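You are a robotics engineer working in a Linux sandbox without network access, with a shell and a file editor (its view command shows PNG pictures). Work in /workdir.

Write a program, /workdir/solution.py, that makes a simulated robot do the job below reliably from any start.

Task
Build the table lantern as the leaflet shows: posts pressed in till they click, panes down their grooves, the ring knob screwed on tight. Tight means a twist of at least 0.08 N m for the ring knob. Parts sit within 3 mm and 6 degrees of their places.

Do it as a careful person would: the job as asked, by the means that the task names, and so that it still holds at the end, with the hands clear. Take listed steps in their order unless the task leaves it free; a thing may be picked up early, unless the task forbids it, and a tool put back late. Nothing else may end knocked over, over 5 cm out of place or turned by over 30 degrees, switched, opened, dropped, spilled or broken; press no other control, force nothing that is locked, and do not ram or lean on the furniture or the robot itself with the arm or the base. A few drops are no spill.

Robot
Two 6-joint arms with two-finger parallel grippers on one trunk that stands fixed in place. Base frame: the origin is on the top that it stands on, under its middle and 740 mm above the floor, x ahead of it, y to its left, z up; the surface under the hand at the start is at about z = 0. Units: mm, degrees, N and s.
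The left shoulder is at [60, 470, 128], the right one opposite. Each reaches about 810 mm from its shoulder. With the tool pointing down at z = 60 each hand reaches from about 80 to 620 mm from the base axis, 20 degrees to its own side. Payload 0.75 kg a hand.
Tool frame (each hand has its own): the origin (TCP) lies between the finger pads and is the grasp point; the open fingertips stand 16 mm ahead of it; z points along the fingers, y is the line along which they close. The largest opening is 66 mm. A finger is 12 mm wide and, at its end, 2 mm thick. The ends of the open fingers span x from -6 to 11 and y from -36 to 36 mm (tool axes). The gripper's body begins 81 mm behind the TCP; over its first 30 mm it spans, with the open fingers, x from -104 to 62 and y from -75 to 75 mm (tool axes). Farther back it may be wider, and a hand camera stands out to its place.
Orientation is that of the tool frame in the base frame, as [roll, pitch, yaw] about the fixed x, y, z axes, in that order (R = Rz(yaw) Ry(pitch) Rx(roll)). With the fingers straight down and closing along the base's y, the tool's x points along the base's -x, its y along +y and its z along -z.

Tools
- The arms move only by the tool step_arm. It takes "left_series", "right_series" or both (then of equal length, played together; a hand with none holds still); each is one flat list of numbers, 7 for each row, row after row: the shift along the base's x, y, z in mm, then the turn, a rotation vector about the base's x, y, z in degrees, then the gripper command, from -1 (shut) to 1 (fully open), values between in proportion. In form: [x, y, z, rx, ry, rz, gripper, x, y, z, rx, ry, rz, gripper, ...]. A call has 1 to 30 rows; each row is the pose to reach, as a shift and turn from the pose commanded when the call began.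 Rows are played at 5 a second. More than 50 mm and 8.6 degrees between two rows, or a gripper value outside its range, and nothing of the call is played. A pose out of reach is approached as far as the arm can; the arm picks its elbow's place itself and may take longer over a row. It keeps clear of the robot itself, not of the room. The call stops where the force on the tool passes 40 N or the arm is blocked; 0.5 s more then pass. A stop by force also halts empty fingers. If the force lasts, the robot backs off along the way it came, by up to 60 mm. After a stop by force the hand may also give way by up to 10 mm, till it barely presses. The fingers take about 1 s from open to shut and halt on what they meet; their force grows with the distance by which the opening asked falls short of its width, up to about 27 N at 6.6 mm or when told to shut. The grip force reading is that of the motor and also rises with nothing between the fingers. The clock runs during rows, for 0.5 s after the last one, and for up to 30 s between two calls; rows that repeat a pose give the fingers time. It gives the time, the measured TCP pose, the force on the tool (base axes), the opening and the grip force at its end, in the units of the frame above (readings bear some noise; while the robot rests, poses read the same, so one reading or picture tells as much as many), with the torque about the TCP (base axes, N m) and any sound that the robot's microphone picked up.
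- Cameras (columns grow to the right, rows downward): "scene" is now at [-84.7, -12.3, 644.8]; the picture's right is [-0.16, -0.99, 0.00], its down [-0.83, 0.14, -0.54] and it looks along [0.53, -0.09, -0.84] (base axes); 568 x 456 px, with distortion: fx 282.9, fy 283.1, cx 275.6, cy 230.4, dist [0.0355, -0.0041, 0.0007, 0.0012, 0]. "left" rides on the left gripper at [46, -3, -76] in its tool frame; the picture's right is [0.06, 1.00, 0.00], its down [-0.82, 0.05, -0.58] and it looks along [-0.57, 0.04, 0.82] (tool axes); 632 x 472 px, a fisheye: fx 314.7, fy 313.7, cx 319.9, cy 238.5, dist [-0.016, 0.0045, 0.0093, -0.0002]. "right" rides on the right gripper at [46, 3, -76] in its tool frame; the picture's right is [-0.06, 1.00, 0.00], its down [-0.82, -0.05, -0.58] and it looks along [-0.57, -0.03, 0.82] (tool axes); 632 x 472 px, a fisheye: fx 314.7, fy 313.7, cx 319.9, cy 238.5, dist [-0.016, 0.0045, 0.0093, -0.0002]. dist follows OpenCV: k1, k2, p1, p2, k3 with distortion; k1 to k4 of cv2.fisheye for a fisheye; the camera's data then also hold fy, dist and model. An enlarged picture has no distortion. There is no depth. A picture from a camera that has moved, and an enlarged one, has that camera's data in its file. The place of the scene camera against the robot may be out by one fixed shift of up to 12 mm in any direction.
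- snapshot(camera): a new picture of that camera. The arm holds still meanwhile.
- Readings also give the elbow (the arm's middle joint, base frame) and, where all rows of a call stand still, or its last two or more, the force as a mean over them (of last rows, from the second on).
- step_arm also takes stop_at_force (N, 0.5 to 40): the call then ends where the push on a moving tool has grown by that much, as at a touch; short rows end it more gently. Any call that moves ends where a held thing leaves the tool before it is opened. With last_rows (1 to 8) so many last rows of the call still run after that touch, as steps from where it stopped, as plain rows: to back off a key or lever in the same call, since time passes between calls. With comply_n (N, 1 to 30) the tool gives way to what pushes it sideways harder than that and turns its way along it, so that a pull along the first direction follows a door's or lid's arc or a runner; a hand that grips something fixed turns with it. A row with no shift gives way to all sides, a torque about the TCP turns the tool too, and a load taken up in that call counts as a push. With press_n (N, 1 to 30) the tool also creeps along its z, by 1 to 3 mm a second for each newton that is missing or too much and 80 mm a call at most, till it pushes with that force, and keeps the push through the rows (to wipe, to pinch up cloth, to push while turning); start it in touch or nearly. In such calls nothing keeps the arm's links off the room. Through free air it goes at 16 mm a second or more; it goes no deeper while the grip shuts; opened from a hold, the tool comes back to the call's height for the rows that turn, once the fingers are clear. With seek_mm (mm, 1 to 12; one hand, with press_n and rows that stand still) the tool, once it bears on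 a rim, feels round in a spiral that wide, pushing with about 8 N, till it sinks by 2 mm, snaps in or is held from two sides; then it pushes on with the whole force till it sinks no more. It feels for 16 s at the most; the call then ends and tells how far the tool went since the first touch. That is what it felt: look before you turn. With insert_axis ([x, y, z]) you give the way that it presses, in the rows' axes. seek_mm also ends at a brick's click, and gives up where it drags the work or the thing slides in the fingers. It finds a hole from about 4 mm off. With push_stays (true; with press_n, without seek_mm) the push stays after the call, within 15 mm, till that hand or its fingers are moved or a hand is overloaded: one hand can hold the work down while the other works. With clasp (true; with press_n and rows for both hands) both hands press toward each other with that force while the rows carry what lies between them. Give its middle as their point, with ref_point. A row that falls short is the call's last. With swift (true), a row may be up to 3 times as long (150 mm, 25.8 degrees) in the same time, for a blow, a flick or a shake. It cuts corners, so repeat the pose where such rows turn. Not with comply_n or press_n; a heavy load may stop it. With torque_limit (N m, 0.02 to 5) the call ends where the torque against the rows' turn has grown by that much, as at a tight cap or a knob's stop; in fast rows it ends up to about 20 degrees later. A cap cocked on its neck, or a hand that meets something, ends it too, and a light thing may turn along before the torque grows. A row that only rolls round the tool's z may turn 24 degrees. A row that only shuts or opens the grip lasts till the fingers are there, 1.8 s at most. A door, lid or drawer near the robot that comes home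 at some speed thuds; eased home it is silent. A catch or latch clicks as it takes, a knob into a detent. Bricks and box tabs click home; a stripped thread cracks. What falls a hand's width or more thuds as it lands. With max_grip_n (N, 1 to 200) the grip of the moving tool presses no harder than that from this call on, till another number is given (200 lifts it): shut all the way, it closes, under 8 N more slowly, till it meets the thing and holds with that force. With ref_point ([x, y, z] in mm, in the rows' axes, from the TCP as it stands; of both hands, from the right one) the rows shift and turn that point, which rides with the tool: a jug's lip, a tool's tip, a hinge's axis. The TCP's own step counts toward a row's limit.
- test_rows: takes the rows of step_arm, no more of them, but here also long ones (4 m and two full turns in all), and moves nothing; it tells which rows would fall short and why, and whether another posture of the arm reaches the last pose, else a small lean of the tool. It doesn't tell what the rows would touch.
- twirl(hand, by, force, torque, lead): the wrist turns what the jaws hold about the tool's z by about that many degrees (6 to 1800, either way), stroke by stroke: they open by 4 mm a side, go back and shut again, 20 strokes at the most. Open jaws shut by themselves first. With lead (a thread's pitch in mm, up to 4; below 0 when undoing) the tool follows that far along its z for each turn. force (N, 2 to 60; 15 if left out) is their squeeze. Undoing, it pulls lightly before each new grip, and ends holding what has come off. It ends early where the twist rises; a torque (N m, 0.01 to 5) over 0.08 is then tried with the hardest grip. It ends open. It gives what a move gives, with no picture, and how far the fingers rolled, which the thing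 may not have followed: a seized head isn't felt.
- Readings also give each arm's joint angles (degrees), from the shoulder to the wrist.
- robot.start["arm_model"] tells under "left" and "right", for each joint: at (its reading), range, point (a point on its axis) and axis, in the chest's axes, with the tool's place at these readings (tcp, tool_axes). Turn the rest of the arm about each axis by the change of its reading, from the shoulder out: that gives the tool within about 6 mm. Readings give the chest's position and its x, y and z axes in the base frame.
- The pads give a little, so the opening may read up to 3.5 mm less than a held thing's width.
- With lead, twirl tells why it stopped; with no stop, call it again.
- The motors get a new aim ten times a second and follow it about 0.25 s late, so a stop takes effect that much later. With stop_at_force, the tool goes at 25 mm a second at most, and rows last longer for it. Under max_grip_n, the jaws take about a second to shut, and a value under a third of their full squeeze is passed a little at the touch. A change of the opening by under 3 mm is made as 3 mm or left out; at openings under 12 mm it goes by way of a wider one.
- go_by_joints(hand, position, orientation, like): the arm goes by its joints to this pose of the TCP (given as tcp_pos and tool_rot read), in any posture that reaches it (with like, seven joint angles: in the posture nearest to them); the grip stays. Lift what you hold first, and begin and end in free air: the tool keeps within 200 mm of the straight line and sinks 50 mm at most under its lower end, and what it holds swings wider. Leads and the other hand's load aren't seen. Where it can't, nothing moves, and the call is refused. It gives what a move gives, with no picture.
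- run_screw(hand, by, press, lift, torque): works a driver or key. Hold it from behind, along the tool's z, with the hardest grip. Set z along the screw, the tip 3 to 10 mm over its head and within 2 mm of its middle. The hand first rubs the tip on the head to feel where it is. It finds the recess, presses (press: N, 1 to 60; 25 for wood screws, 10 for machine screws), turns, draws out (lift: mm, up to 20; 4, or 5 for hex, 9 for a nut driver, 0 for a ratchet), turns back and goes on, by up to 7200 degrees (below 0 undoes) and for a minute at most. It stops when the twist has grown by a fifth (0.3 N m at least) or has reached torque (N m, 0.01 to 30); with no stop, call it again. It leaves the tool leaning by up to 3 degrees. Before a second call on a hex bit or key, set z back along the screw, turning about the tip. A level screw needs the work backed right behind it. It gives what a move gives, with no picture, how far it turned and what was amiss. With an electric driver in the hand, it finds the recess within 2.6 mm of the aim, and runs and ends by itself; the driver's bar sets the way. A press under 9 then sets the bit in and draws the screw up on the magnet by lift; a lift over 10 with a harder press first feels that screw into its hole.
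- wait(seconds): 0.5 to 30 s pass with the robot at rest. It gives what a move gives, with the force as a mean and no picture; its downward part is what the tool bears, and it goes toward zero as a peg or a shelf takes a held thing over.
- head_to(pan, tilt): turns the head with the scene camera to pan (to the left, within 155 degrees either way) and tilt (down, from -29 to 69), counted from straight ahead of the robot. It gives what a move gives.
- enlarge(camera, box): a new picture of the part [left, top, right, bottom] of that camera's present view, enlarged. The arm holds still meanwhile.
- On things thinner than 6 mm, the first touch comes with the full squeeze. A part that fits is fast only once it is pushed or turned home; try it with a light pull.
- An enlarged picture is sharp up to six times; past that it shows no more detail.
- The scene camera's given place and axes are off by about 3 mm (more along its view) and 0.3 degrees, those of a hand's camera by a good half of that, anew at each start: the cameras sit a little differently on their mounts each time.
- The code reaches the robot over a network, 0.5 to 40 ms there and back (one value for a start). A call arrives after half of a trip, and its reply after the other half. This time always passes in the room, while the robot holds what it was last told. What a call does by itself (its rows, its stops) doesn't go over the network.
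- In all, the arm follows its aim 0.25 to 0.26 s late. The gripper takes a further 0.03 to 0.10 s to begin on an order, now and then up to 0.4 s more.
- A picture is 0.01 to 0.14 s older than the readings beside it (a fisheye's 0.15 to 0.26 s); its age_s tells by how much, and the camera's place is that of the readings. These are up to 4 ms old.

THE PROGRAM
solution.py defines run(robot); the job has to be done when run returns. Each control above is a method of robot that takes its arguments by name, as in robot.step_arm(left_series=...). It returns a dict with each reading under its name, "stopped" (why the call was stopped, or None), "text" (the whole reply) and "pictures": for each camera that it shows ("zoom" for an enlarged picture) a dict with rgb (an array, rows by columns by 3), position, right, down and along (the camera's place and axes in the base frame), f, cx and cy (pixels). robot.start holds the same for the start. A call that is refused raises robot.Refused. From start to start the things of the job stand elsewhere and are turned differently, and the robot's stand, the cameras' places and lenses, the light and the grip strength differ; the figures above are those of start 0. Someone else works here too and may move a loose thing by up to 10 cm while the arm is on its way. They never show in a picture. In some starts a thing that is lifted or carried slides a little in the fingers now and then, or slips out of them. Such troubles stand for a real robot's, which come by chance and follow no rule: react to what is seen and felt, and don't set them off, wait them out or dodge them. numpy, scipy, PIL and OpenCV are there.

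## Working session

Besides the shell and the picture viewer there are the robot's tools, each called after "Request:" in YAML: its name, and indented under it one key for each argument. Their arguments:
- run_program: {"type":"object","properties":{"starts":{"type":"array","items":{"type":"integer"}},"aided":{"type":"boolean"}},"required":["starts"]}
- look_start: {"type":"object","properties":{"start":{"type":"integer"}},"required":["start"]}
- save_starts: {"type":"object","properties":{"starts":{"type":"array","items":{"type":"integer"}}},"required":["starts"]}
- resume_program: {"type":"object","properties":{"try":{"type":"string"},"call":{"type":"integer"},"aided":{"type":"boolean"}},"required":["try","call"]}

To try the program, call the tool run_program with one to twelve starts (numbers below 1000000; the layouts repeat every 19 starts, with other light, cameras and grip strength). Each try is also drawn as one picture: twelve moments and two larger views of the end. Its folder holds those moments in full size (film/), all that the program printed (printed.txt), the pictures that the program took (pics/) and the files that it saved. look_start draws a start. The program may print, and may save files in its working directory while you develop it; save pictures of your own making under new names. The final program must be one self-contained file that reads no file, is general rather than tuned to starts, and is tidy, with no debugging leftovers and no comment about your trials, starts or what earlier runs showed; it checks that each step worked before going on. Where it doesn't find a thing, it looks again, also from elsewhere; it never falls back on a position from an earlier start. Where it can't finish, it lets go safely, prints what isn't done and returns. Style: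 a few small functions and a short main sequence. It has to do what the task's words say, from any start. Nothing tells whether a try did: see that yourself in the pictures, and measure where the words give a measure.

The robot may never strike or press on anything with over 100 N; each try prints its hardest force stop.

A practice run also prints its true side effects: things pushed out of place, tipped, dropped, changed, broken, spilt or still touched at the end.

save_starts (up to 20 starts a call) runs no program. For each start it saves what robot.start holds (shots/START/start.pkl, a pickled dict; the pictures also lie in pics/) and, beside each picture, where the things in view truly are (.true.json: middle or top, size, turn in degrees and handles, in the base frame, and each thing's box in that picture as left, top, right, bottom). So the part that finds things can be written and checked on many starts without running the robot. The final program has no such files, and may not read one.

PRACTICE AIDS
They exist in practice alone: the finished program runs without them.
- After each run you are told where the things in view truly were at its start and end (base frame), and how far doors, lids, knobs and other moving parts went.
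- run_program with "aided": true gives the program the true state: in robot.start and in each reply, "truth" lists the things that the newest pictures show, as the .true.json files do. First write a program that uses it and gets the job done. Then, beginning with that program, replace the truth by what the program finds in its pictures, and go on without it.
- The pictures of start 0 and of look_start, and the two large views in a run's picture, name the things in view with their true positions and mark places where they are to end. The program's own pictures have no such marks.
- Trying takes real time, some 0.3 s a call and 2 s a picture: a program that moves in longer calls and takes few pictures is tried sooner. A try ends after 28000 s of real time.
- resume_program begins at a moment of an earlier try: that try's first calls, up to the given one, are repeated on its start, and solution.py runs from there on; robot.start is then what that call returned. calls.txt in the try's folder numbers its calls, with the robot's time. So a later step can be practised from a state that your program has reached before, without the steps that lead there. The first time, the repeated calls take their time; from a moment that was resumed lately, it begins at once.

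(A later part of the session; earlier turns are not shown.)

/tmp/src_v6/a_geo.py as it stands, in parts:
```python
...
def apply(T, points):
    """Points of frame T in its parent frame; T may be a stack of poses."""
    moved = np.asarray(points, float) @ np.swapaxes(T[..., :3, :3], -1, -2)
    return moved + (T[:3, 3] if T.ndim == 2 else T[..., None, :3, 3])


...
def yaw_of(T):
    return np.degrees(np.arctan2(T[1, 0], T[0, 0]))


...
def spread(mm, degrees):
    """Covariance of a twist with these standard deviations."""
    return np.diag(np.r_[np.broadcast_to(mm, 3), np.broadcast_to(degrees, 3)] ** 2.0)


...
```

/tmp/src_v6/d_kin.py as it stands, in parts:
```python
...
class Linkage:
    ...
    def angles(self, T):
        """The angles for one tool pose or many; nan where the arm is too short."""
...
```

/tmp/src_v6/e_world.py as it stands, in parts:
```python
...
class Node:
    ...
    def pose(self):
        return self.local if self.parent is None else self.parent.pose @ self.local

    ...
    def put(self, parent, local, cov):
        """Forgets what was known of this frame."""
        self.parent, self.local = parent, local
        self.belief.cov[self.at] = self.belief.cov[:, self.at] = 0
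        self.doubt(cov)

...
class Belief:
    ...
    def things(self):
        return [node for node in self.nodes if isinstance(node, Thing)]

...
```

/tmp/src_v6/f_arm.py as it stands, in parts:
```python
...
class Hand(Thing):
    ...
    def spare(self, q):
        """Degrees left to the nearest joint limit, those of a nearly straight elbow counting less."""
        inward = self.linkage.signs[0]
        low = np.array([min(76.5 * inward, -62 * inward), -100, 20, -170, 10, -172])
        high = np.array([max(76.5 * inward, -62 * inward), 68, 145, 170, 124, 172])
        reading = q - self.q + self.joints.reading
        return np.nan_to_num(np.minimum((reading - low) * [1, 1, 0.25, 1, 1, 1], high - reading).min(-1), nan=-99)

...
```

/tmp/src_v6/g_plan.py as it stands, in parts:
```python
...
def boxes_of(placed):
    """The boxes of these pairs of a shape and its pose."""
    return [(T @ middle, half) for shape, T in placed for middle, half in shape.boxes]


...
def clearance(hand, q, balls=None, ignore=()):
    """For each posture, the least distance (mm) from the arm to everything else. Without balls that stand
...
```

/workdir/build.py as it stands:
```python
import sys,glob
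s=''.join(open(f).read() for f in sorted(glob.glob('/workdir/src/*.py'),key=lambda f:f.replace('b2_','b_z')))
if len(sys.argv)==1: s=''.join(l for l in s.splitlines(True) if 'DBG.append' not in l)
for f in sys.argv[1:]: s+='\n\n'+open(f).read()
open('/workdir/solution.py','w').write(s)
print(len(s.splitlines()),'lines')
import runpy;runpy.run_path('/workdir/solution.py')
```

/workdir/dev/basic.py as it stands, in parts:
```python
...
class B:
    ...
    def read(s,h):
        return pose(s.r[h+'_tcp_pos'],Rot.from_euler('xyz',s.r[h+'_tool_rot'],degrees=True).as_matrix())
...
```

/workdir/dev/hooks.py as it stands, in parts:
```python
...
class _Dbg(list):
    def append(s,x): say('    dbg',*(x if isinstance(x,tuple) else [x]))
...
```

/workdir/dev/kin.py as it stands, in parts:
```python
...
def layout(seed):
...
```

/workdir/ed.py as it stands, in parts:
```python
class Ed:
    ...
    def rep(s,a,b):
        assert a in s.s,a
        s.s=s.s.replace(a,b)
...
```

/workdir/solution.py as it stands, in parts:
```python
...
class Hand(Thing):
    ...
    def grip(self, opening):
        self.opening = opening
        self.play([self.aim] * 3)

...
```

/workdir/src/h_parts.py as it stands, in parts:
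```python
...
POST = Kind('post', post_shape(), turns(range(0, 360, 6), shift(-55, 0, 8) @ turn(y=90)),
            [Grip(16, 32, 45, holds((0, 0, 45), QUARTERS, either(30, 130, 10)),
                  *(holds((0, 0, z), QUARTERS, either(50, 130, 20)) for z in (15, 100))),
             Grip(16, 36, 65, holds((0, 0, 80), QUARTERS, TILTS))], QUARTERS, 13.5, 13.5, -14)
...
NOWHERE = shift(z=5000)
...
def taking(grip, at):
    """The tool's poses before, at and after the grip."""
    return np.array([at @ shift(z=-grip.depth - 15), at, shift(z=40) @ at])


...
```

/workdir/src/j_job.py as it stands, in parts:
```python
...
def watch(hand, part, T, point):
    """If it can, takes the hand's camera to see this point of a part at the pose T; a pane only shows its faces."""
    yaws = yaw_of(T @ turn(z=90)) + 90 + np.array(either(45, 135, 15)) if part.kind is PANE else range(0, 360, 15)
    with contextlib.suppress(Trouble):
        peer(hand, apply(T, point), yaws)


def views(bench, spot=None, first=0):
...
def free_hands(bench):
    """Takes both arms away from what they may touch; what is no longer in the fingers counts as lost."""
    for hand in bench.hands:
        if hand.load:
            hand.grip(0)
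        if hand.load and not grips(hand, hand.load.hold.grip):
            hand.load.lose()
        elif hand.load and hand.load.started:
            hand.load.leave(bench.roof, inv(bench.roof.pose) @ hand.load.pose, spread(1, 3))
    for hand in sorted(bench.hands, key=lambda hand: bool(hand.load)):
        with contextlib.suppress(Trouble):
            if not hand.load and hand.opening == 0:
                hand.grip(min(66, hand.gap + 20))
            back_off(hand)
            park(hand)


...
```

View /workdir/runs/053_start64/film.png

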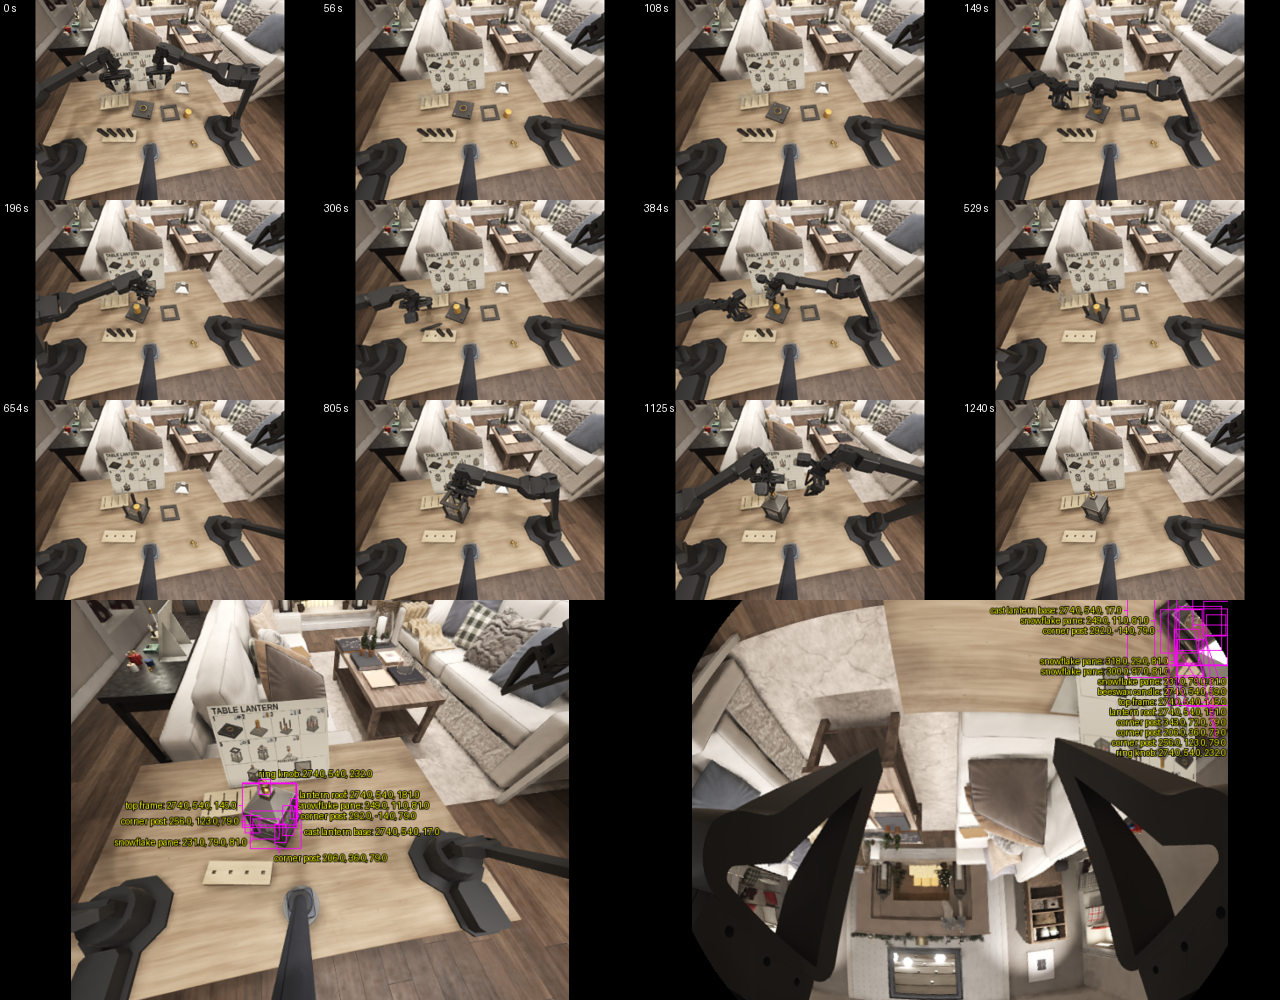

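```bash
cd /workdir; echo ----; cat dev/kin.py; echo ----; cat dev/lay.py; nproc; free -g | head -2
```

```text
----
# offline dry run of the whole job with perfect sight, on layouts mixed from the known ones
exec(open('/workdir/solution.py').read())
import warnings,json;warnings.simplefilter('ignore')
OUT=[]
def say(*a):
    s=' '.join(map(str,a))
    if _os.environ.get('V'): print(s,flush=True)
    if 'TROUBLE' in s: OUT.append(f'[{_N[0]}]'+s[8:].rsplit(' c',1)[0])
    if s.startswith(' way') and float(s.split()[1])>16: OUT.append(f'[{_N[0]}]way{s.split()[1]}')
TR={n:json.load(open(f'/workdir/shots/{n}/pics/000_scene.true.json'))['things'] for n in range(19)}
def gap(a,b):
    return min(box_gaps(apply(a.pose,box_points(a.shape))*[1,1,0]+[0,0,5],boxes_of([(b.shape,b.pose)])).min(),box_gaps(apply(b.pose,box_points(b.shape))*[1,1,0]+[0,0,5],boxes_of([(a.shape,a.pose)])).min())
def P(n,p): return true_pose([t for t in TR[n] if p.name in t['name']][0])
def layout(seed):
    r=np.random.default_rng(seed);b=offline(seed%19)
    if seed>=19:
        n=r.integers(19);off=P(n,b.pane_board)[:3,3]*[1,1,0]+[*r.normal(0,12,2),0]
        done=[t for t in b.base.belief.things() if t.name=='robot']
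        for p in b.parts: p.local=NOWHERE
        for p in [b.pane_board,b.parts[0],b.post_board,b.base,b.roof,b.frame,b.candle,b.knob]:
            for k in range(300):
                m=r.integers(19);T=shift(*(off-P(m,b.pane_board)[:3,3]*[1,1,0]))@P(m,p)
                if p is not b.pane_board: T=shift(*r.normal(0,8,2))@T
                if p in (b.base,b.roof,b.frame,b.candle,b.knob):
                    c=apply(T,p.shape.middle)*[1,1,0];T=shift(*c)@turn(z=r.uniform(0,360))@shift(*-c)@T
                p.local=T
                if all(gap(p,o)>25 for o in done[1:]) and box_gaps(apply(T,box_points(p.shape)),boxes_of([(done[0].shape,done[0].pose)])[1:]).min()>15 and T[0,3]>0: break
            done.append(p)
    for h in b.hands:
        h.joints.correct(r.normal(0,1,24)*np.repeat([1.0,.3,.3,.5],6))
    return b
def _follow(s,path,hold=1,free=True):
    s.joints.reading=s.joints.reading_at(path[-1]);s.joints.correct();s.joints.reading=s.joints.reading_at(path[-1]);s.joints.correct()
    if s.opening: _gap(s,s.opening)
def _gap(s,g): s.gap=g;s.shape=hand_shape(round(g,1))
def _grip(s,o):
    s.opening=o
    if o: _gap(s,o)
Hand.follow=_follow;Hand.grip=_grip;Hand.play=lambda s,a:None;Hand.find_aim=lambda s:None
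Camera.look=lambda s,*t:[True]*len(t)
_co=close_on
def close_on(part,hold): _gap(hold.hand,hold.grip.width-.8);_co(part,hold)
press_home=lambda h,p:None
def find_wick(bench,candle):
    hand=bench.left if candle.pose[1, 3] > 0 else bench.right;OUT.append('lying')
    peer(hand, apply(candle.pose, [0, 0, 35]), yaw_of(candle.pose @ turn(y=-90)) + np.array([0, 180, *either(15, 165, 150)]), 240)
def screw_on(hand,knob,roof,place):
    OUT.append(f'q2={hand.q[2]:.0f}')
    hand.joints.reading=hand.joints.reading+180*ROLL;hand.joints.correct()
    for z in (6,3,0): hand.line(roof.pose@place@shift(z=z)@turn(z=yaw_of(inv(roof.pose)@knob.pose))@inv(knob.local))
find=lambda b,first=0:park(*b.hands)
if __name__=='__main__':
  for n in map(int,_sys.argv[1:]):
    t0=_time.time();b=layout(n);OUT.clear();_N[0]=0;_print=print;here=b.base.pose[:2,3];res='ok'
    try:
        _ps=persist.__globals__['print']=lambda *a,**k:None if a[0]=='Trouble:' else _print(*a,**k)
        persist(b,move_base);build(b,places(b));free_hands(b)
    except Trouble: res='FAILED';_pk.dump(None,open('/tmp/x','wb'))
    print=_print
    print(n,res,here.round(),b.base.pose[:2,3].round(),'%.0fs'%(_time.time()-t0),*[f'{k}x{len(list(g))}' for k,g in itertools.groupby(OUT)],flush=True)
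----
import json,numpy as np,cv2
ims=[]
for s in range(19):
    th=json.load(open(f'/workdir/shots/{s}/pics/000_scene.true.json'))['things']
    im=np.full((290,420,3),255,np.uint8);P=lambda x,y:(int(210-y*0.35),int(260-x*0.35))
    for y in(470,-470): cv2.circle(im,P(60,y),int(105*.35),(0,0,0),1);cv2.circle(im,P(60,y),int(490*.35),(200,200,255),1)
    cv2.circle(im,P(0,0),int(45*.35),(0,0,0),1)
    for t in th:
        a=np.radians(t['yaw']);R=np.array([[np.cos(a),-np.sin(a)],[np.sin(a),np.cos(a)]])
        c=(np.array([[1,1],[-1,1],[-1,-1],[1,-1]])*np.array(t['size'][:2])/2)@R.T+t['centre'][:2]
        col={'cast lantern base':(0,0,255),'ring knob':(255,0,255),'beeswax candle':(0,180,255),'top frame':(255,0,0),'lantern roof':(0,150,0)}.get(t['name'],(90,90,90))
        cv2.polylines(im,[np.array([P(*p) for p in c])],True,col,1,cv2.LINE_AA)
    cv2.putText(im,f'{s} n={len(th)}',(5,15),0,.5,(0,0,0));im[-1]=0;im[:,-1]=0;ims.append(im)
ims.append(ims[0]*0)
cv2.imwrite('/tmp/m.png',np.vstack([np.hstack(ims[i:i+4]) for i in range(0,20,4)]))
2
               total        used        free      shared  buff/cache   available
Mem:               3           0           2           0           0           3
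```

```bash
cd /workdir && export OMP_NUM_THREADS=1 OPENBLAS_NUM_THREADS=1; (python3 dev/kin.py $(seq 300 2 378) > /tmp/kin_a.txt 2>&1 &) ; (python3 dev/kin.py $(seq 301 2 379) > /tmp/kin_b.txt 2>&1 &) ; sleep 570; cat /tmp/kin_a.txt /tmp/kin_b.txt | cut -c1-220
```

```text
300 ok [336.  12.] [270. -50.] 96s [12] no hand can bring the ring knob to its placex1 [12]way19.9x1 q2=51x1
302 ok [279.  21.] [240. -20.] 96s [12]way22.1x1 q2=43x1
304 ok [384.  18.] [320.  80.] 75s q2=51x1
306 ok [308.  61.] [250.  70.] 84s [7] the right hand has no place to look fromx1 q2=62x1
308 ok [256.  24.] [250. -40.] 76s [9] the right hand has no place to look fromx1 q2=51x1
310 ok [207. 162.] [220. 140.] 74s [5]way22.1x1 [6] the right hand has no place to look fromx1 [8] the right hand has no place to look fromx1 q2=84x1
301 FAILED [199.  28.] [240.  70.] 40s [5] no hand can bring the post to its placex7 [5] giving upx1
303 ok [238. -95.] [270.  50.] 76s q2=51x1
305 ok [313.  76.] [313.  76.] 57s q2=52x1
307 ok [311. -76.] [260. -30.] 87s [12]way21.9x1 q2=44x1
309 ok [277. 140.] [277. 140.] 54s [6] the right hand has no place to look fromx1 [8] the right hand has no place to look fromx1 q2=77x1
311 ok [314.  41.] [270.  60.] 82s q2=55x1
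313 ok [365.  73.] [270.  60.] 75s q2=55x1
315 ok [275.  13.] [270.  50.] 94s lyingx1 q2=51x1
```

```bash
cd /workdir && export OMP_NUM_THREADS=1 OPENBLAS_NUM_THREADS=1; V=1 timeout 500 python3 dev/kin.py 301 2>&1 | cut -c1-200 | grep -v "hover\|down\|lifted\|grabbed\|enter\|sits" | head -60
```

```text
== base c0 t0 r0
    dbg ring knob [18.5] 989 [199.1  28.5]
    dbg roof [3.4] 989 [199.1  28.5]
    dbg top frame [13.3] 835 [199.1  28.5]
    dbg pane [3.3 2.9 2.6 2.6] 623 [240.  70.]
    dbg pane [2.1 2.  1.9 1.8] 465 [240.  70.]
    dbg pane [2.3 2.1 1.9 1.8] 347 [240.  70.]
    dbg pane [3.1 2.9 2.7 2.7] 259 [240.  70.]
    dbg post [ 4.6  7.4 14.3  0.6] 193 [240.  70.]
    dbg post [ 4.5  7.3 12.2  1.1] 144 [240.  70.]
    dbg post [ 5.1  7.7 14.   0.9] 107 [240.  70.]
    dbg post [ 4.9  7.8 13.   1.4] 80 [240.  70.]
    dbg candle [3.5] 60 [240.  70.]
 site [ 240.    70.     0.    -0.    -0.  -173.5] from [ 199.1   28.5    0.    -0.    -0.  -148.5] c0 t0 r34
    dbg ring knob [14.5] 995 [240.  70.]
    dbg roof [4.2] 995 [240.  70.]
    dbg top frame [13.4] 835 [240.  70.]
    dbg pane [3.3 2.9 2.6 2.6] 623 [240.  70.]
    dbg pane [2.1 2.  1.9 1.8] 465 [240.  70.]
    dbg pane [2.3 2.1 1.9 1.8] 347 [240.  70.]
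    dbg pane [3.1 2.9 2.7 2.7] 259 [240.  70.]
    dbg post [ 4.5  7.3 12.2  1.1] 193 [240.  70.]
    dbg post [ 4.6  7.4 14.3  0.6] 144 [240.  70.]
    dbg post [ 4.9  7.8 13.   1.4] 107 [240.  70.]
    dbg post [ 5.1  7.7 14.   0.9] 80 [240.  70.]
    dbg candle [3.5] 60 [240.  70.]
 site [ 240.    70.     0.    -0.    -0.  -173.5] from [ 240.    70.     0.    -0.    -0.  -173.5] c0 t0 r57
== 1 candle c0 t0 r57
 way 1.4 [('right', [0.0, 7.0, 61.0, 116.0, -116.0, 21.0])]
 put_in c0 t0 r59
 peer left [-42.3   9.1  89.3 -10.1  82.2  94.1]
== 2 post c0 t0 r61
 way 3.2 [('left', [0.0, 7.0, 89.0, 116.0, -116.0, 21.0])]
 put_in c0 t0 r63
 peer right [ 55.7  -8.9 126.1  16.6  35.3 -30.5]
== 3 post c0 t0 r66
 way 4.7 [('left', [0.0, 9.0, 87.0, 107.0, -107.0, 34.0])]
 put_in c0 t0 r68
 peer right [ 63.2 -10.9 119.1  10.9  54.4 -31.8]
== 4 post c0 t0 r71
 way 14.5 [('left', [0.0, 11.0, 47.0, 91.0, -91.0, 52.0]), ('right', [-0.0, -1.0, 91.0, -113.0, 113.0, 25.0])]
 put_in c0 t0 r80
 peer left [-29.4 -21.4 112.4  -8.7  84.1  61.1]
== 5 post c0 t0 r81
 TROUBLE no hand can bring the post to its place c0
 FREE [] c0 t0 r81
== 5 post c0 t0 r81
 TROUBLE no hand can bring the post to its place c0
 FREE [] c0 t0 r81
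== 5 post c0 t0 r81
 TROUBLE no hand can bring the post to its place c0
 FREE [] c0 t0 r81
== 5 post c0 t0 r81
 TROUBLE no hand can bring the post to its place c0
 FREE [] c0 t0 r81
== 5 post c0 t0 r81
 TROUBLE no hand can bring the post to its place c0
 FREE [] c0 t0 r82
== 5 post c0 t0 r82
 TROUBLE no hand can bring the post to its place c0
```

```bash
cd /workdir && export OMP_NUM_THREADS=1 OPENBLAS_NUM_THREADS=1; cat > dev/laypic.py <<'EOF'
__name__='x'
exec(open('/workdir/dev/kin.py').read())
ims=[]
for s in map(int,_sys.argv[1:]):
    b=layout(s)
    im=np.full((420,600,3),255,np.uint8);P_=lambda x,y:(int(300-y*0.5),int(370-x*0.5))
    for t in b.base.belief.things():
        if t in b.hands: continue
        for M,h in boxes_of([(t.shape,t.pose)])[t.name=='robot':]:
            c=apply(M,np.array(list(itertools.product((-1,1),repeat=3)))*h)
            cv2.polylines(im,[cv2.convexHull(np.array([P_(*p[:2]) for p in c]))],True,{'base':(0,0,255),'ring knob':(255,0,255),'candle':(0,180,255),'top frame':(255,0,0),'roof':(0,150,0)}.get(t.name,(90,90,90)),1,cv2.LINE_AA)
    cv2.putText(im,str(s),(5,15),0,.5,(0,0,0));im[-1]=0;im[:,-1]=0;ims.append(im)
    print(s,[p.pose[:2,3].round().tolist() for p in b.posts])
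while len(ims)%3: ims.append(ims[0]*0)
cv2.imwrite('/tmp/m.png',np.vstack([np.hstack(ims[i:i+3]) for i in range(0,len(ims),3)]))
EOF
python3 dev/laypic.py 301 2 4; cat /tmp/kin_a.txt /tmp/kin_b.txt | grep -v " ok " | cut -c1-220; cat /tmp/kin_a.txt /tmp/kin_b.txt | wc -l
```

```text
301 [[60.0, 299.0], [32.0, 258.0], [4.0, 216.0], [-24.0, 175.0]]
2 [[60.0, 256.0], [42.0, 209.0], [24.0, 163.0], [6.0, 116.0]]
4 [[71.0, 316.0], [62.0, 267.0], [54.0, 217.0], [45.0, 168.0]]
301 FAILED [199.  28.] [240.  70.] 40s [5] no hand can bring the post to its placex7 [5] giving upx1
15
```

View /tmp/m.png

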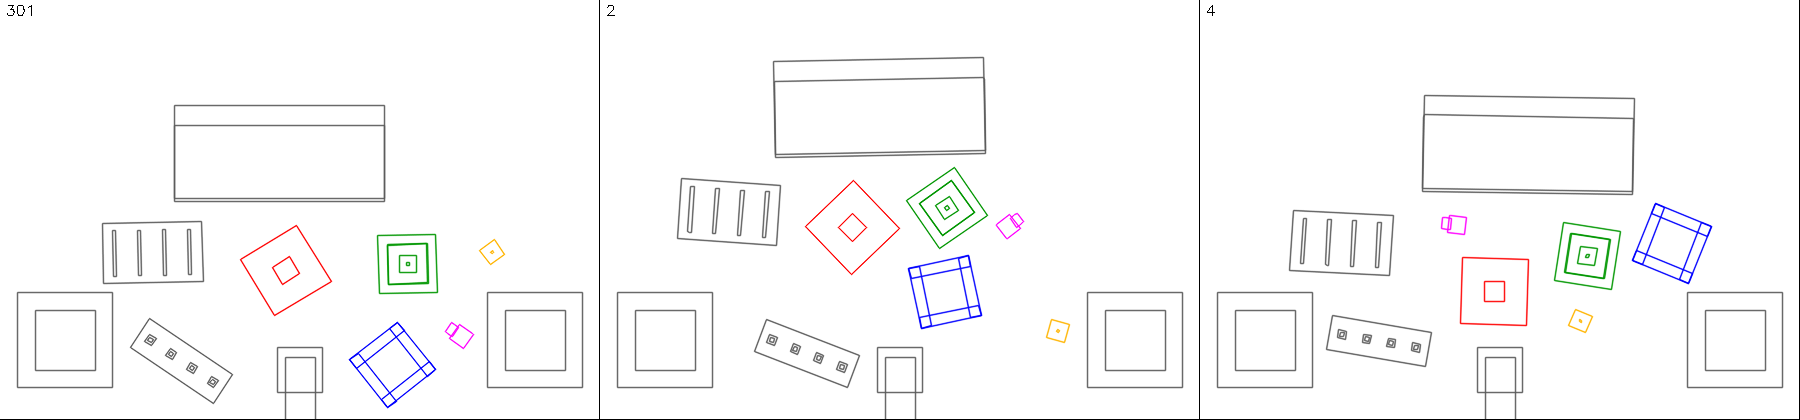

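```bash
ps aux | grep kin.py | grep -v grep | cut -c1-150; cat /tmp/kin_a.txt /tmp/kin_b.txt | wc -l
```

```text
16
```

```bash
sleep 575; cat /tmp/kin_a.txt /tmp/kin_b.txt | wc -l
```

```text
31
```

```bash
sleep 575; cat /tmp/kin_a.txt /tmp/kin_b.txt | wc -l
```

```text
44
```

```bash
sleep 575; cat /tmp/kin_a.txt /tmp/kin_b.txt | wc -l
```

```text
60
```

```bash
sleep 575; cat /tmp/kin_a.txt /tmp/kin_b.txt | wc -l
```

```text
75
```

```bash
sleep 300; cat /tmp/kin_a.txt /tmp/kin_b.txt | wc -l; cat /tmp/kin_a.txt /tmp/kin_b.txt | sed 's/\[[0-9]*\] the [a-z]* hand has no place to look fromx[0-9]*//g' | grep -E "FAILED|\] |Error|Trace" | cut -c1-250
```

```text
80
300 ok [336.  12.] [270. -50.] 96s [12] no hand can bring the ring knob to its placex1 [12]way19.9x1 q2=51x1
302 ok [279.  21.] [240. -20.] 96s [12]way22.1x1 q2=43x1
304 ok [384.  18.] [320.  80.] 75s q2=51x1
306 ok [308.  61.] [250.  70.] 84s  q2=62x1
308 ok [256.  24.] [250. -40.] 76s  q2=51x1
310 ok [207. 162.] [220. 140.] 74s [5]way22.1x1   q2=84x1
312 ok [283. -27.] [280.  60.] 82s q2=53x1
314 ok [254.  33.] [290.  50.] 119s q2=47x1
316 ok [319.   1.] [290.  50.] 85s q2=47x1
318 ok [285.  69.] [260.  90.] 75s q2=66x1
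320 ok [322. 109.] [270.  60.] 81s [12]way17.1x1 q2=55x1
322 ok [171. -17.] [250.  60.] 75s q2=58x1
324 ok [317. -90.] [260. -50.] 79s [12]way19.1x1 q2=53x1
326 FAILED [171. -13.] [220. -20.] 37s [5] no hand can bring the post to its placex7 [5] giving upx1
328 ok [352.  30.] [260.  60.] 78s q2=57x1
330 ok [318. -37.] [270.  40.] 76s q2=47x1
332 ok [275.  31.] [280.  60.] 72s q2=53x1
334 ok [280.  23.] [250.  50.] 92s lyingx1 q2=55x1
336 ok [299.  25.] [250. -30.] 112s lyingx1 q2=46x1
338 ok [263. -63.] [250. -30.] 97s [12]way18.5x1 q2=46x1
340 ok [271.  17.] [260.  60.] 82s q2=57x1
342 ok [314.  79.] [314.  79.] 61s [12] no hand can bring the ring knob to its placex1 q2=52x1
344 ok [260. 112.] [270.  60.] 81s [12]way18.9x1 q2=55x1
346 ok [ 201. -111.] [260. -40.] 77s [12]way19.3x1 q2=49x1
348 ok [185.  67.] [240.  90.] 70s q2=69x1
350 ok [390.  52.] [250.  60.] 69s [12]way16.6x1 q2=58x1
352 ok [387.  60.] [260.  60.] 73s q2=57x1
354 ok [245.  14.] [260.  60.] 82s q2=57x1
356 ok [394. -20.] [290.  50.] 79s q2=47x1
358 ok [260.  24.] [260.  60.] 84s q2=57x1
360 ok [339.  45.] [270.  60.] 102s q2=55x1
362 ok [397.  36.] [270.  60.] 72s q2=55x1
364 ok [ 144. -125.] [210. -20.] 85s [12]way19.1x1 q2=49x1
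366 ok [403. -33.] [290.  50.] 75s q2=47x1
368 ok [304.   4.] [250.  60.] 66s q2=58x1
370 ok [342.  40.] [330.  80.] 73s  [12] no hand can bring the ring knob to its placex1 q2=49x1
372 ok [243.  89.] [250.  70.] 66s q2=62x1
374 ok [292.  -4.] [260.  60.] 68s q2=57x1
376 ok [251.  14.] [270.  60.] 80s q2=55x1
378 ok [370. -44.] [280.  50.] 68s [12]way16.2x1 q2=49x1
301 FAILED [199.  28.] [240.  70.] 40s [5] no hand can bring the post to its placex7 [5] giving upx1
303 ok [238. -95.] [270.  50.] 76s q2=51x1
305 ok [313.  76.] [313.  76.] 57s q2=52x1
307 ok [311. -76.] [260. -30.] 87s [12]way21.9x1 q2=44x1
309 ok [277. 140.] [277. 140.] 54s   q2=77x1
311 ok [314.  41.] [270.  60.] 82s q2=55x1
313 ok [365.  73.] [270.  60.] 75s q2=55x1
315 ok [275.  13.] [270.  50.] 94s lyingx1 q2=51x1
317 ok [337.  70.] [270.  60.] 113s q2=55x1
319 ok [259. -48.] [240.  20.] 72s q2=43x1
321 ok [289.   2.] [270.  50.] 85s lyingx1 q2=51x1
323 ok [421. 114.] [290.  50.] 81s q2=47x1
325 ok [395. -29.] [280. -50.] 99s  [12]way18.8x1 q2=49x1
327 ok [276. -14.] [260.  50.] 81s lyingx1 q2=53x1
329 ok [299. -64.] [280.  40.] 83s q2=44x1
331 ok [222. -46.] [270.  60.] 81s q2=55x1
333 ok [385.  30.] [270.  60.] 76s q2=55x1
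335 ok [263.  97.] [260. -40.] 72s [5]way17.7x1  [12]way24.2x1 q2=49x1
337 ok [317.  53.] [250. -30.] 111s [12]way21.8x1 q2=46x1
339 ok [266. -81.] [270.  60.] 78s q2=55x1
341 ok [339. -87.] [220.  50.] 95s [12]way18.5x1 q2=59x1
343 ok [331.  -5.] [260.  70.] 85s  q2=60x1
345 ok [261.   7.] [270.  60.] 88s q2=55x1
347 ok [248. -23.] [270.  50.] 80s q2=51x1
349 ok [364.  64.] [330.  80.] 80s q2=49x1
351 ok [335. 102.] [260.  70.] 62s q2=60x1
353 ok [263. 147.] [260.  90.] 57s q2=66x1
355 ok [268. -79.] [250. -30.] 94s [12]way18.6x1 q2=46x1
357 ok [217.  98.] [217.  98.] 68s  q2=74x1
359 ok [368. -70.] [270.  70.] 80s q2=59x1
361 ok [354.  11.] [320.  70.] 76s q2=48x1
363 ok [299.  10.] [240. -10.] 81s [12]way23.3x1 q2=38x1
365 ok [263.  12.] [270.  60.] 79s q2=55x1
367 ok [348.  28.] [240. -20.] 95s [12]way20.9x1 q2=43x1
369 ok [264. -13.] [320.  80.] 71s q2=51x1
371 ok [286. -59.] [250. -30.] 74s lyingx1 [12]way21.1x1 q2=46x1
373 ok [250.  83.] [250.  83.] 60s q2=66x1
375 ok [338.  -1.] [330.  80.] 57s q2=49x1
377 ok [361.  48.] [290.  50.] 70s q2=47x1
379 ok [228. -27.] [250.  70.] 83s  q2=62x1
```

```bash
cd /workdir && export OMP_NUM_THREADS=1 OPENBLAS_NUM_THREADS=1; cat src/d_kin.py; cat > /tmp/d.py <<'EOF'
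__name__='x'
exec(open('/workdir/dev/kin.py').read())
for s in (301,326,2,4):
    b=layout(s);print(s,[p.pose[:2,3].round().tolist() for p in b.posts],yaw_of(b.post_board.pose))
    p=b.posts[-1] if b.posts[-1].pose[1,3]<b.posts[0].pose[1,3] else b.posts[0]
    for q in b.posts:
        if q is not p: q.put(None,NOWHERE,spread(1,1))
    for h in b.hands:
        for g in POST.grips:
            P=taking(g,p.pose@g.holds);q=h.angles(P);sp=h.spare(q).min(0);ok=sp>1
            i=np.argsort(-sp)[:3]
            room=clearance(h,q[:,ok],g.balls,[p]).min(0) if ok.any() else []
            print('  ',h.name,len(g.holds),'reach',ok.sum(),'best spare',sp[i],'q',q[1,i[0]],'room',np.sort(room)[::-1][:5])
EOF
python3 /tmp/d.py
```

```text
# ---------------------------------------------------------------- kinematics

def spins(axis, degrees):
    """Turns about the y (1) or z (2) axis by each of the angles."""
    c, s = np.cos(np.radians(degrees)), np.sin(np.radians(degrees))
    i, j = (axis + 1) % 3, (axis + 2) % 3
    T = np.tile(np.eye(4), (*np.shape(degrees), 1, 1))
    T[..., i, i], T[..., j, j], T[..., j, i], T[..., i, j] = c, c, s, -s
    return T


class Linkage:
    """One arm's joints: waist, shoulder, elbow, forearm roll, wrist pitch and wrist roll."""
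    AXES = 2, 1, 1, 2, 1, 2
    USED = [0, 1, 3, 4, 5, 6]

    def __init__(self, model, chest):
        shoulder, elbow, wrist = np.array(model['point'])[[1, 3, 5]]
        mirror = model['axis'][0][2]
        self.signs = np.array([mirror, 1, 1, mirror, 1, mirror])
        self.shoulder = shoulder + chest
        self.upper, self.fore, self.hand = norm(elbow - shoulder), norm(wrist - elbow), norm(model['tcp'] - wrist)
        ahead = (elbow - shoulder) @ np.cross(model['axis'][1], [0, 0, 1])
        self.crank = np.degrees(np.arctan2(ahead, (elbow - shoulder)[2])) - model['at'][1]
        self.low, self.high = np.array(model['range'])[self.USED].T
        self.links = [shift(*self.shoulder), np.eye(4), shift(*(turn(y=self.crank) @ shift(z=self.upper))[:3, 3]),
                      shift(z=self.fore), np.eye(4), np.eye(4)]

    def frames(self, q):
        """The frame after each joint, and the tool's, for one set of angles or many."""
        T, frames = np.eye(4), []
        for link, axis, angle in zip(self.links, self.AXES, np.moveaxis(q, -1, 0)):
            T = T @ link @ spins(axis, angle)
            frames.append(T)
        return frames + [T @ shift(z=self.hand)]

    def tool(self, q):
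        return self.frames(q)[-1]

    def angles(self, T):
        """The angles for one tool pose or many; nan where the arm is too short."""
        x, y, z = np.moveaxis(T[..., :3, 3] - self.hand * T[..., :3, 2] - self.shoulder, -1, 0)
        cosine = (x * x + y * y + z * z - self.upper ** 2 - self.fore ** 2) / (2 * self.upper * self.fore)
        bend = np.arccos(np.where(np.abs(cosine) < 1, cosine, np.nan))
        lean = np.arctan2(np.hypot(x, y), z) - np.arctan2(self.fore * np.sin(bend), self.upper + self.fore * cosine)
        waist, lean, bend = np.degrees([np.arctan2(y, x), lean, bend])
        W = spins(1, -lean - bend) @ spins(2, -waist) @ T
        wrist = np.degrees([np.arctan2(W[..., 1, 2], W[..., 0, 2]), np.arccos(W[..., 2, 2].clip(-1, 1)),
                            np.arctan2(W[..., 2, 1], -W[..., 2, 0])])
        return np.stack([waist, lean - self.crank, bend + self.crank, *wrist], -1)

    def loads(self, q):
        """A measure of the arm's own weight on each joint."""
        *frames, tool = self.frames(q)
        masses = (2, frames[2][:3, 3], 0.4), (3, frames[3][:3, 3], 0.5), (6, apply(tool, [0, 0, -110]), 0.9)
        return np.array([sum(m * np.cross(F[:3, axis], F[:3, 3] - p)[2] for link, p, m in masses if j < link) / 500
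                         for j, (F, axis) in enumerate(zip(frames, self.AXES))])

    def slopes(self, q):
        """The tool's twist, in its own frame, for one degree of each joint."""
        *frames, tool = self.frames(q)
        return np.array([carry(inv(tool) @ F)[:, 3 + axis] for F, axis in zip(frames, self.AXES)]).T

301 [[60.0, 299.0], [32.0, 258.0], [4.0, 216.0], [-24.0, 175.0]] -124.0
   left 168 reach 0 best spare [0.2 0.2 0.2] q [-77.6  43.1 101.3 -49.5 114.9 -26.3] room []
   left 100 reach 0 best spare [-2.4 -2.8 -3.4] q [-80.2  21.6 105.7 -39.4 100.  -35.7] room []
   right 168 reach 0 best spare [-4.5 -4.5 -4.5] q [ 80.2  58.8  65.7 104.3  70.2  53. ] room []
   right 100 reach 0 best spare [-7.1 -7.4 -8. ] q [82.8 46.6 60.3 64.8 58.7 87.5] room []Traceback (most recent call last):
  File "/tmp/d.py", line 4, in <module>
    b=layout(s);print(s,[p.pose[:2,3].round().tolist() for p in b.posts],yaw_of(b.post_board.pose))
  File "<string>", line 17, in layout
TypeError: 'numpy.ndarray' object is not callable
```

```bash
cd /workdir && cat > /tmp/e.py <<'EOF'
from ed import Ed
with Ed('src/j_job.py') as e:
    e.rep("""        if hand.load:
            hand.grip(0)
        if hand.load and not grips""","""        with contextlib.suppress(Trouble):
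            if hand.load:
                hand.grip(0)
        if hand.load and not grips""")
EOF
PYTHONPATH=. python3 /tmp/e.py; python3 build.py; python3 names.py; sed -n 1,160p solution.py; grep -n "#" solution.py | grep -v "# ------" | cut -c1-200; grep -nE "DBG|open\(|pickle|truth|print\(" solution.py; awk 'length>135' solution.py | wc -l; python3 -m pyflakes solution.py 2>&1 | head
```

```text
1887 lines
undefined {}
unused ['run']
"""Builds the table lantern: candle, four posts, four panes, top frame, roof and ring knob.

The parts are found by fitting their edges to the cameras' pictures. One Kalman filter holds the poses of
all things together with the errors of the arms and cameras, so each look also calibrates the arm that took it.
Each step is checked; after a trouble the hands withdraw, everything is looked for again and the step is repeated.
"""
import collections
import contextlib
import dataclasses
import functools
import itertools

import cv2
import numpy as np
from scipy.linalg import block_diag
from scipy.sparse.csgraph import dijkstra
from scipy.spatial import ConvexHull, KDTree
from scipy.spatial.distance import cdist
from scipy.spatial.transform import Rotation

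inv, norm = np.linalg.inv, np.linalg.norm


class Trouble(Exception):
    """A step did not work out."""


# ---------------------------------------------------------------- poses (4 x 4, mm and degrees)

def shift(x=0.0, y=0.0, z=0.0):
    T = np.eye(4)
    T[:3, 3] = x, y, z
    return T


def turn(x=0.0, y=0.0, z=0.0):
    T = np.eye(4)
    T[:3, :3] = Rotation.from_rotvec([x, y, z], degrees=True).as_matrix()
    return T


def pose_of(twist):
    return shift(*twist[:3]) @ turn(*twist[3:])


def twist_of(T):
    return np.r_[T[:3, 3], Rotation.from_matrix(T[:3, :3]).as_rotvec(degrees=True)]


def apply(T, points):
    """Points of frame T in its parent frame; T may be a stack of poses."""
    moved = np.asarray(points, float) @ np.swapaxes(T[..., :3, :3], -1, -2)
    return moved + (T[:3, 3] if T.ndim == 2 else T[..., None, :3, 3])


def between(A, B, share):
    """The pose that share of the way from A to B."""
    return A @ pose_of(share * twist_of(inv(A) @ B))


def yaw_of(T):
    return np.degrees(np.arctan2(T[1, 0], T[0, 0]))


def carry(T):
    """The 6 x 6 matrix that turns a small twist in frame T into one in T's parent frame."""
    A = np.kron(np.eye(2), T[:3, :3])
    A[:3, 3:] = np.radians(np.cross(T[:3, 3], T[:3, :3].T).T)
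    return A


def spread(mm, degrees):
    """Covariance of a twist with these standard deviations."""
    return np.diag(np.r_[np.broadcast_to(mm, 3), np.broadcast_to(degrees, 3)] ** 2.0)


def turned(T, cov, point=(0, 0, 0)):
    """The covariance of a twist along the base frame's axes at this point of frame T, as one in frame T."""
    A = carry(shift(*point)) @ np.kron(np.eye(2), T[:3, :3].T)
    return A @ cov @ A.T


# ---------------------------------------------------------------- shapes of the parts

class Shape:
    """Points along the edges that pictures show, convex solids that hide, and boxes to keep clear of."""

    def __init__(self):
        self.solids, self.boxes = [], []
        self.points, self.along = np.zeros((0, 3)), np.zeros((0, 3))
        self.faces, self.round = np.zeros((0, 2, 3)), np.zeros(0, bool)

    @property
    def middle(self):
        return (self.points.min(0) + self.points.max(0)) / 2

    def edge(self, a, b, faces=np.zeros((2, 3)), is_round=False):
        n = int(np.ceil(norm(b - a) / 1.5))
        self.points = np.vstack([self.points, a + np.outer((np.arange(n) + 0.5) / n, b - a)])
        self.along = np.vstack([self.along, np.tile((b - a) / norm(b - a), (n, 1))])
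        self.faces = np.concatenate([self.faces, np.tile(faces, (n, 1, 1))])
        self.round = np.r_[self.round, [is_round] * n]

    def outline(self, corners, faces=np.zeros((2, 3))):
        for a, b in zip(corners, np.roll(corners, 1, 0)):
            self.edge(a, b, faces)
        return self

    def solid(self, *rings, edges=True):
        hull = ConvexHull(np.vstack(rings))
        self.solids.append(np.unique(hull.equations.round(6), axis=0))
        for i, neighbours in enumerate(hull.neighbors if edges else ()):
            for j in neighbours[neighbours > i]:
                faces = hull.equations[[i, j], :3]
                if faces[0] @ faces[1] < 0.99999:
                    ends = hull.points[np.intersect1d(hull.simplices[i], hull.simplices[j])]
                    self.edge(*ends, faces, faces[0] @ faces[1] > 0.9)
        return self

    def box(self, half, low, high, x=0.0, y=0.0):
        self.boxes.append((shift(x, y, (low + high) / 2), np.r_[np.broadcast_to(half, 2), (high - low) / 2]))
        return self

    def add(self, other, T=np.eye(4)):
        self.boxes += [(T @ middle, half) for middle, half in other.boxes]
        self.solids += [planes @ inv(T) for planes in other.solids]
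        self.points = np.vstack([self.points, apply(T, other.points)])
        self.along = np.vstack([self.along, other.along @ T[:3, :3].T])
        self.faces = np.concatenate([self.faces, other.faces @ T[:3, :3].T])
        self.round = np.r_[self.round, other.round]
        return self

    def gaps(self, points):
        """At least so far are the points from the solids."""
        return np.min([(planes[:, :3].astype(np.float32) @ points.T + planes[:, 3:].astype(np.float32)).max(0)
                       for planes in self.solids], 0)

    def hides(self, eye, points):
        hidden = np.zeros(len(points), bool)
        for planes in self.solids:
            rate = (points - eye) @ planes[:, :3].T
            cross = -(planes[:, :3] @ eye + planes[:, 3] + 0.08) / np.where(rate == 0, 1e-12, rate)
            hidden |= np.where(rate < 0, cross, 0).max(1) < np.where(rate >= 0, cross, 1).min(1).clip(max=1)
        return hidden


def square(half, z, x=0.0, y=0.0):
    """Corners of a level square, or of a rectangle if half is a pair."""
    return np.c_[np.array([[1, 1], [-1, 1], [-1, -1], [1, -1]]) * half + [x, y], [z] * 4].astype(float)


def circle(radius, z, sides=48):
    a = np.arange(sides) * 2 * np.pi / sides
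    return np.c_[radius * np.cos(a), radius * np.sin(a), [z] * sides]



def base_shape():
    S = Shape().solid(square(66, 4.5), square(66, 22.9)).outline(square(65, 24))
    S.solid(circle(24, 24), circle(24, 34)).outline(circle(20.6, 34))
664:FOUND = 0.5     # the share of a thing's edges that a picture must show
751:PLAY = np.array([0.35, 0.17, 0.43, 0.08, 0.08, 0.26])   # degrees by which each moving joint trails its aim,
752:DRAG = np.array([0, 0.38, 0, 0, 0, 0])                  # more of that for each unit of load,
753:SAG = np.array([0, 0.82, 0.53, 0.5, 0.5, 0])            # and degrees by which it gives way to that load
754:SWAY = spread(1.2, 0.3)                                 # the tool's error beyond the joints' errors
755:PER_DEGREE = np.array([8, 9, 6, 3, 3.5, 1.5])           # mm that the hand travels for a degree of each joint
756:STIFFNESS = np.array([3.8, 3.8, 3.2, 1.7, 1.7, 1.7])    # N m for each degree that a joint is short of its aim
1040:PAD = 3.6, 0, 11    # the middle of the pads in the tool frame
1075:    rests: list         # the poses in which it may rest on the table
1076:    grips: tuple = ()   # it is put in with the last of them
1077:    turns: tuple = (0,)  # the turns about its z that leave it the same
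1078:    clear: float = 0.0  # its height over its place when it first meets what takes it,
1079:    entry: float = 0.0  # and when it has to be lined up best
1080:    foot: float = 0.0   # the height of its leading end in its own frame
1081:    likeness: float = 0.63  # the share of its edges that a search of the whole table must find
1086:KNOB_LYING = shift(0, 5.8, 8) @ turn(x=105.5) @ shift(z=-23)    # with the middle of its ring over the origin
1126:        self.haunts = []    # the slots and seats, as pairs of a thing and a pose on it, into which it may have dropped
1127:        self.fell = None    # where it was last before it fell, if it has
1128:        self.started = False    # whether it is on its thread
1129:        self.missed = []    # the holds by which it could not be taken from where it is
1288:    cost += (160 - norm(sites[:, :3, 3] - apply(all_parts[-1].pose, KNOB.shape.middle), axis=1)).clip(0) / 8     # room to take the knob
1292:        if min(way.cost for way in ways[part]) == np.inf:   # it will be shoved into reach
1586:TIP = 3.65, 0, 15.7     # the end of the shut fingers in the tool frame
1658:NUDGES = (0, 0), (0, 0), (0, 2), (0, -2), (2, 0), (-2, 0)    # mm beside its place at which a part is tried
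1712:        if offset(part, seat, place)[2] > z + (14 if kind is PANE else 7):    # a pane slides the last bit by itself
1789:        if part.kind is KNOB:   # square to the roof, with the wrist wound back
1836:            print('Trouble:', trouble)
1881:        print('Not done:', ', '.join(parts[0].name for parts, _ in steps))
4
python3.13: No module named pyflakes
```

```bash
cd /workdir && ls && wc -l solution.py && awk 'length>135{print FILENAME": "FNR": "length}' src/*.py && tail -5 src/b_shapes.py | cat -A | cut -c1-100 && head -5 src/b2_parts.py | cat -A | cut -c1-100 && cat build.py
```

```text
build.py
dev
dl.sh
ed.py
fits
fits.sh
last.sh
lg.py
mont.py
names.py
pano
pics
runs
shots
solution.py
src
start0
1887 solution.py
src/h_parts.py: 253: 136
src/j_job.py: 86: 137
src/j_job.py: 113: 143
src/j_job.py: 452: 158
src/j_job.py: 504: 136
$
def circle(radius, z, sides=48):$
    a = np.arange(sides) * 2 * np.pi / sides$
    return np.c_[radius * np.cos(a), radius * np.sin(a), [z] * sides]$
$
$
$
def base_shape():$
    S = Shape().solid(square(66, 4.5), square(66, 22.9)).outline(square(65, 24))$
    S.solid(circle(24, 24), circle(24, 34)).outline(circle(20.6, 34))$
import sys,glob
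s=''.join(open(f).read() for f in sorted(glob.glob('/workdir/src/*.py'),key=lambda f:f.replace('b2_','b_z')))
if len(sys.argv)==1: s=''.join(l for l in s.splitlines(True) if 'DBG.append' not in l)
for f in sys.argv[1:]: s+='\n\n'+open(f).read()
open('/workdir/solution.py','w').write(s)
print(len(s.splitlines()),'lines')
import runpy;runpy.run_path('/workdir/solution.py')
```

```bash
cd /workdir && sed -n 250,255p src/h_parts.py; echo ----; sed -n 84,88p src/j_job.py; echo ----; sed -n 111,115p src/j_job.py; echo ----; sed -n 450,454p src/j_job.py; echo ----; sed -n 502,506p src/j_job.py; cp solution.py dev/final_pre_cosmetic.py
```

```text
    fine = passable & (room > 10)
    sites, cost = sites[fine], 40 / room[fine] + 4 * np.flatnonzero(fine).astype(bool)
    all_parts = list(dict.fromkeys(part for parts, _ in steps for part in parts))
    cost += (160 - norm(sites[:, :3, 3] - apply(all_parts[-1].pose, KNOB.shape.middle), axis=1)).clip(0) / 8     # room to take the knob
    ways = {part: ways_to_hold(hands, part, [base, *(p for p in all_parts[:i] if p.kind is not part.kind)])
            for i, part in enumerate(all_parts)}
----
            if hand.camera.see(view, part, FOUND if part.parent else part.kind.likeness - 0.04):
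                if part.kind is POST and part.parent is None:
                    ends = [fit(view, part.shape, part.pose @ T, spread([0.5, 0.5, 4], 0.5), others) for T in (np.eye(4), upended(part))]
                    DBG.append(('ends', ends[0].score, ends[1].score))
                    if ends[1].score > ends[0].score:
----
    parts = [part for part in bench.everything if (part.parent is None or part.haunts) and not part.hold]
    for camera, view in views(bench, None, first):
        parts = [part for part in parts if not (part.fell is None and camera.see(view, part) or part.squarely and camera.discover(view, part))]
        if not any(part.squarely for part in parts):
            break
----
        hand.spin(20)
        knob.started = True
        DBG.append(('screw', 20 * step + 20, hand.gap, hand.reply[hand.name + '_ft_torque'], hand.reply[hand.name + '_force'], offset(knob, roof, place)[:5]))
        if abs(hand.torque[2]) > 0.3:
            return
----
    miss = offset(part, seat, place)
    DBG.append(('sits', miss))
    if part.kind is not POST and (norm(miss[:3]) > (3 if part.kind is PANE else 2.5) or np.degrees(np.arccos(pose_of(miss)[2, 2])) > 4):
        raise Trouble(f'the {part.name} does not sit in its place')
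    part.haunts = []
```

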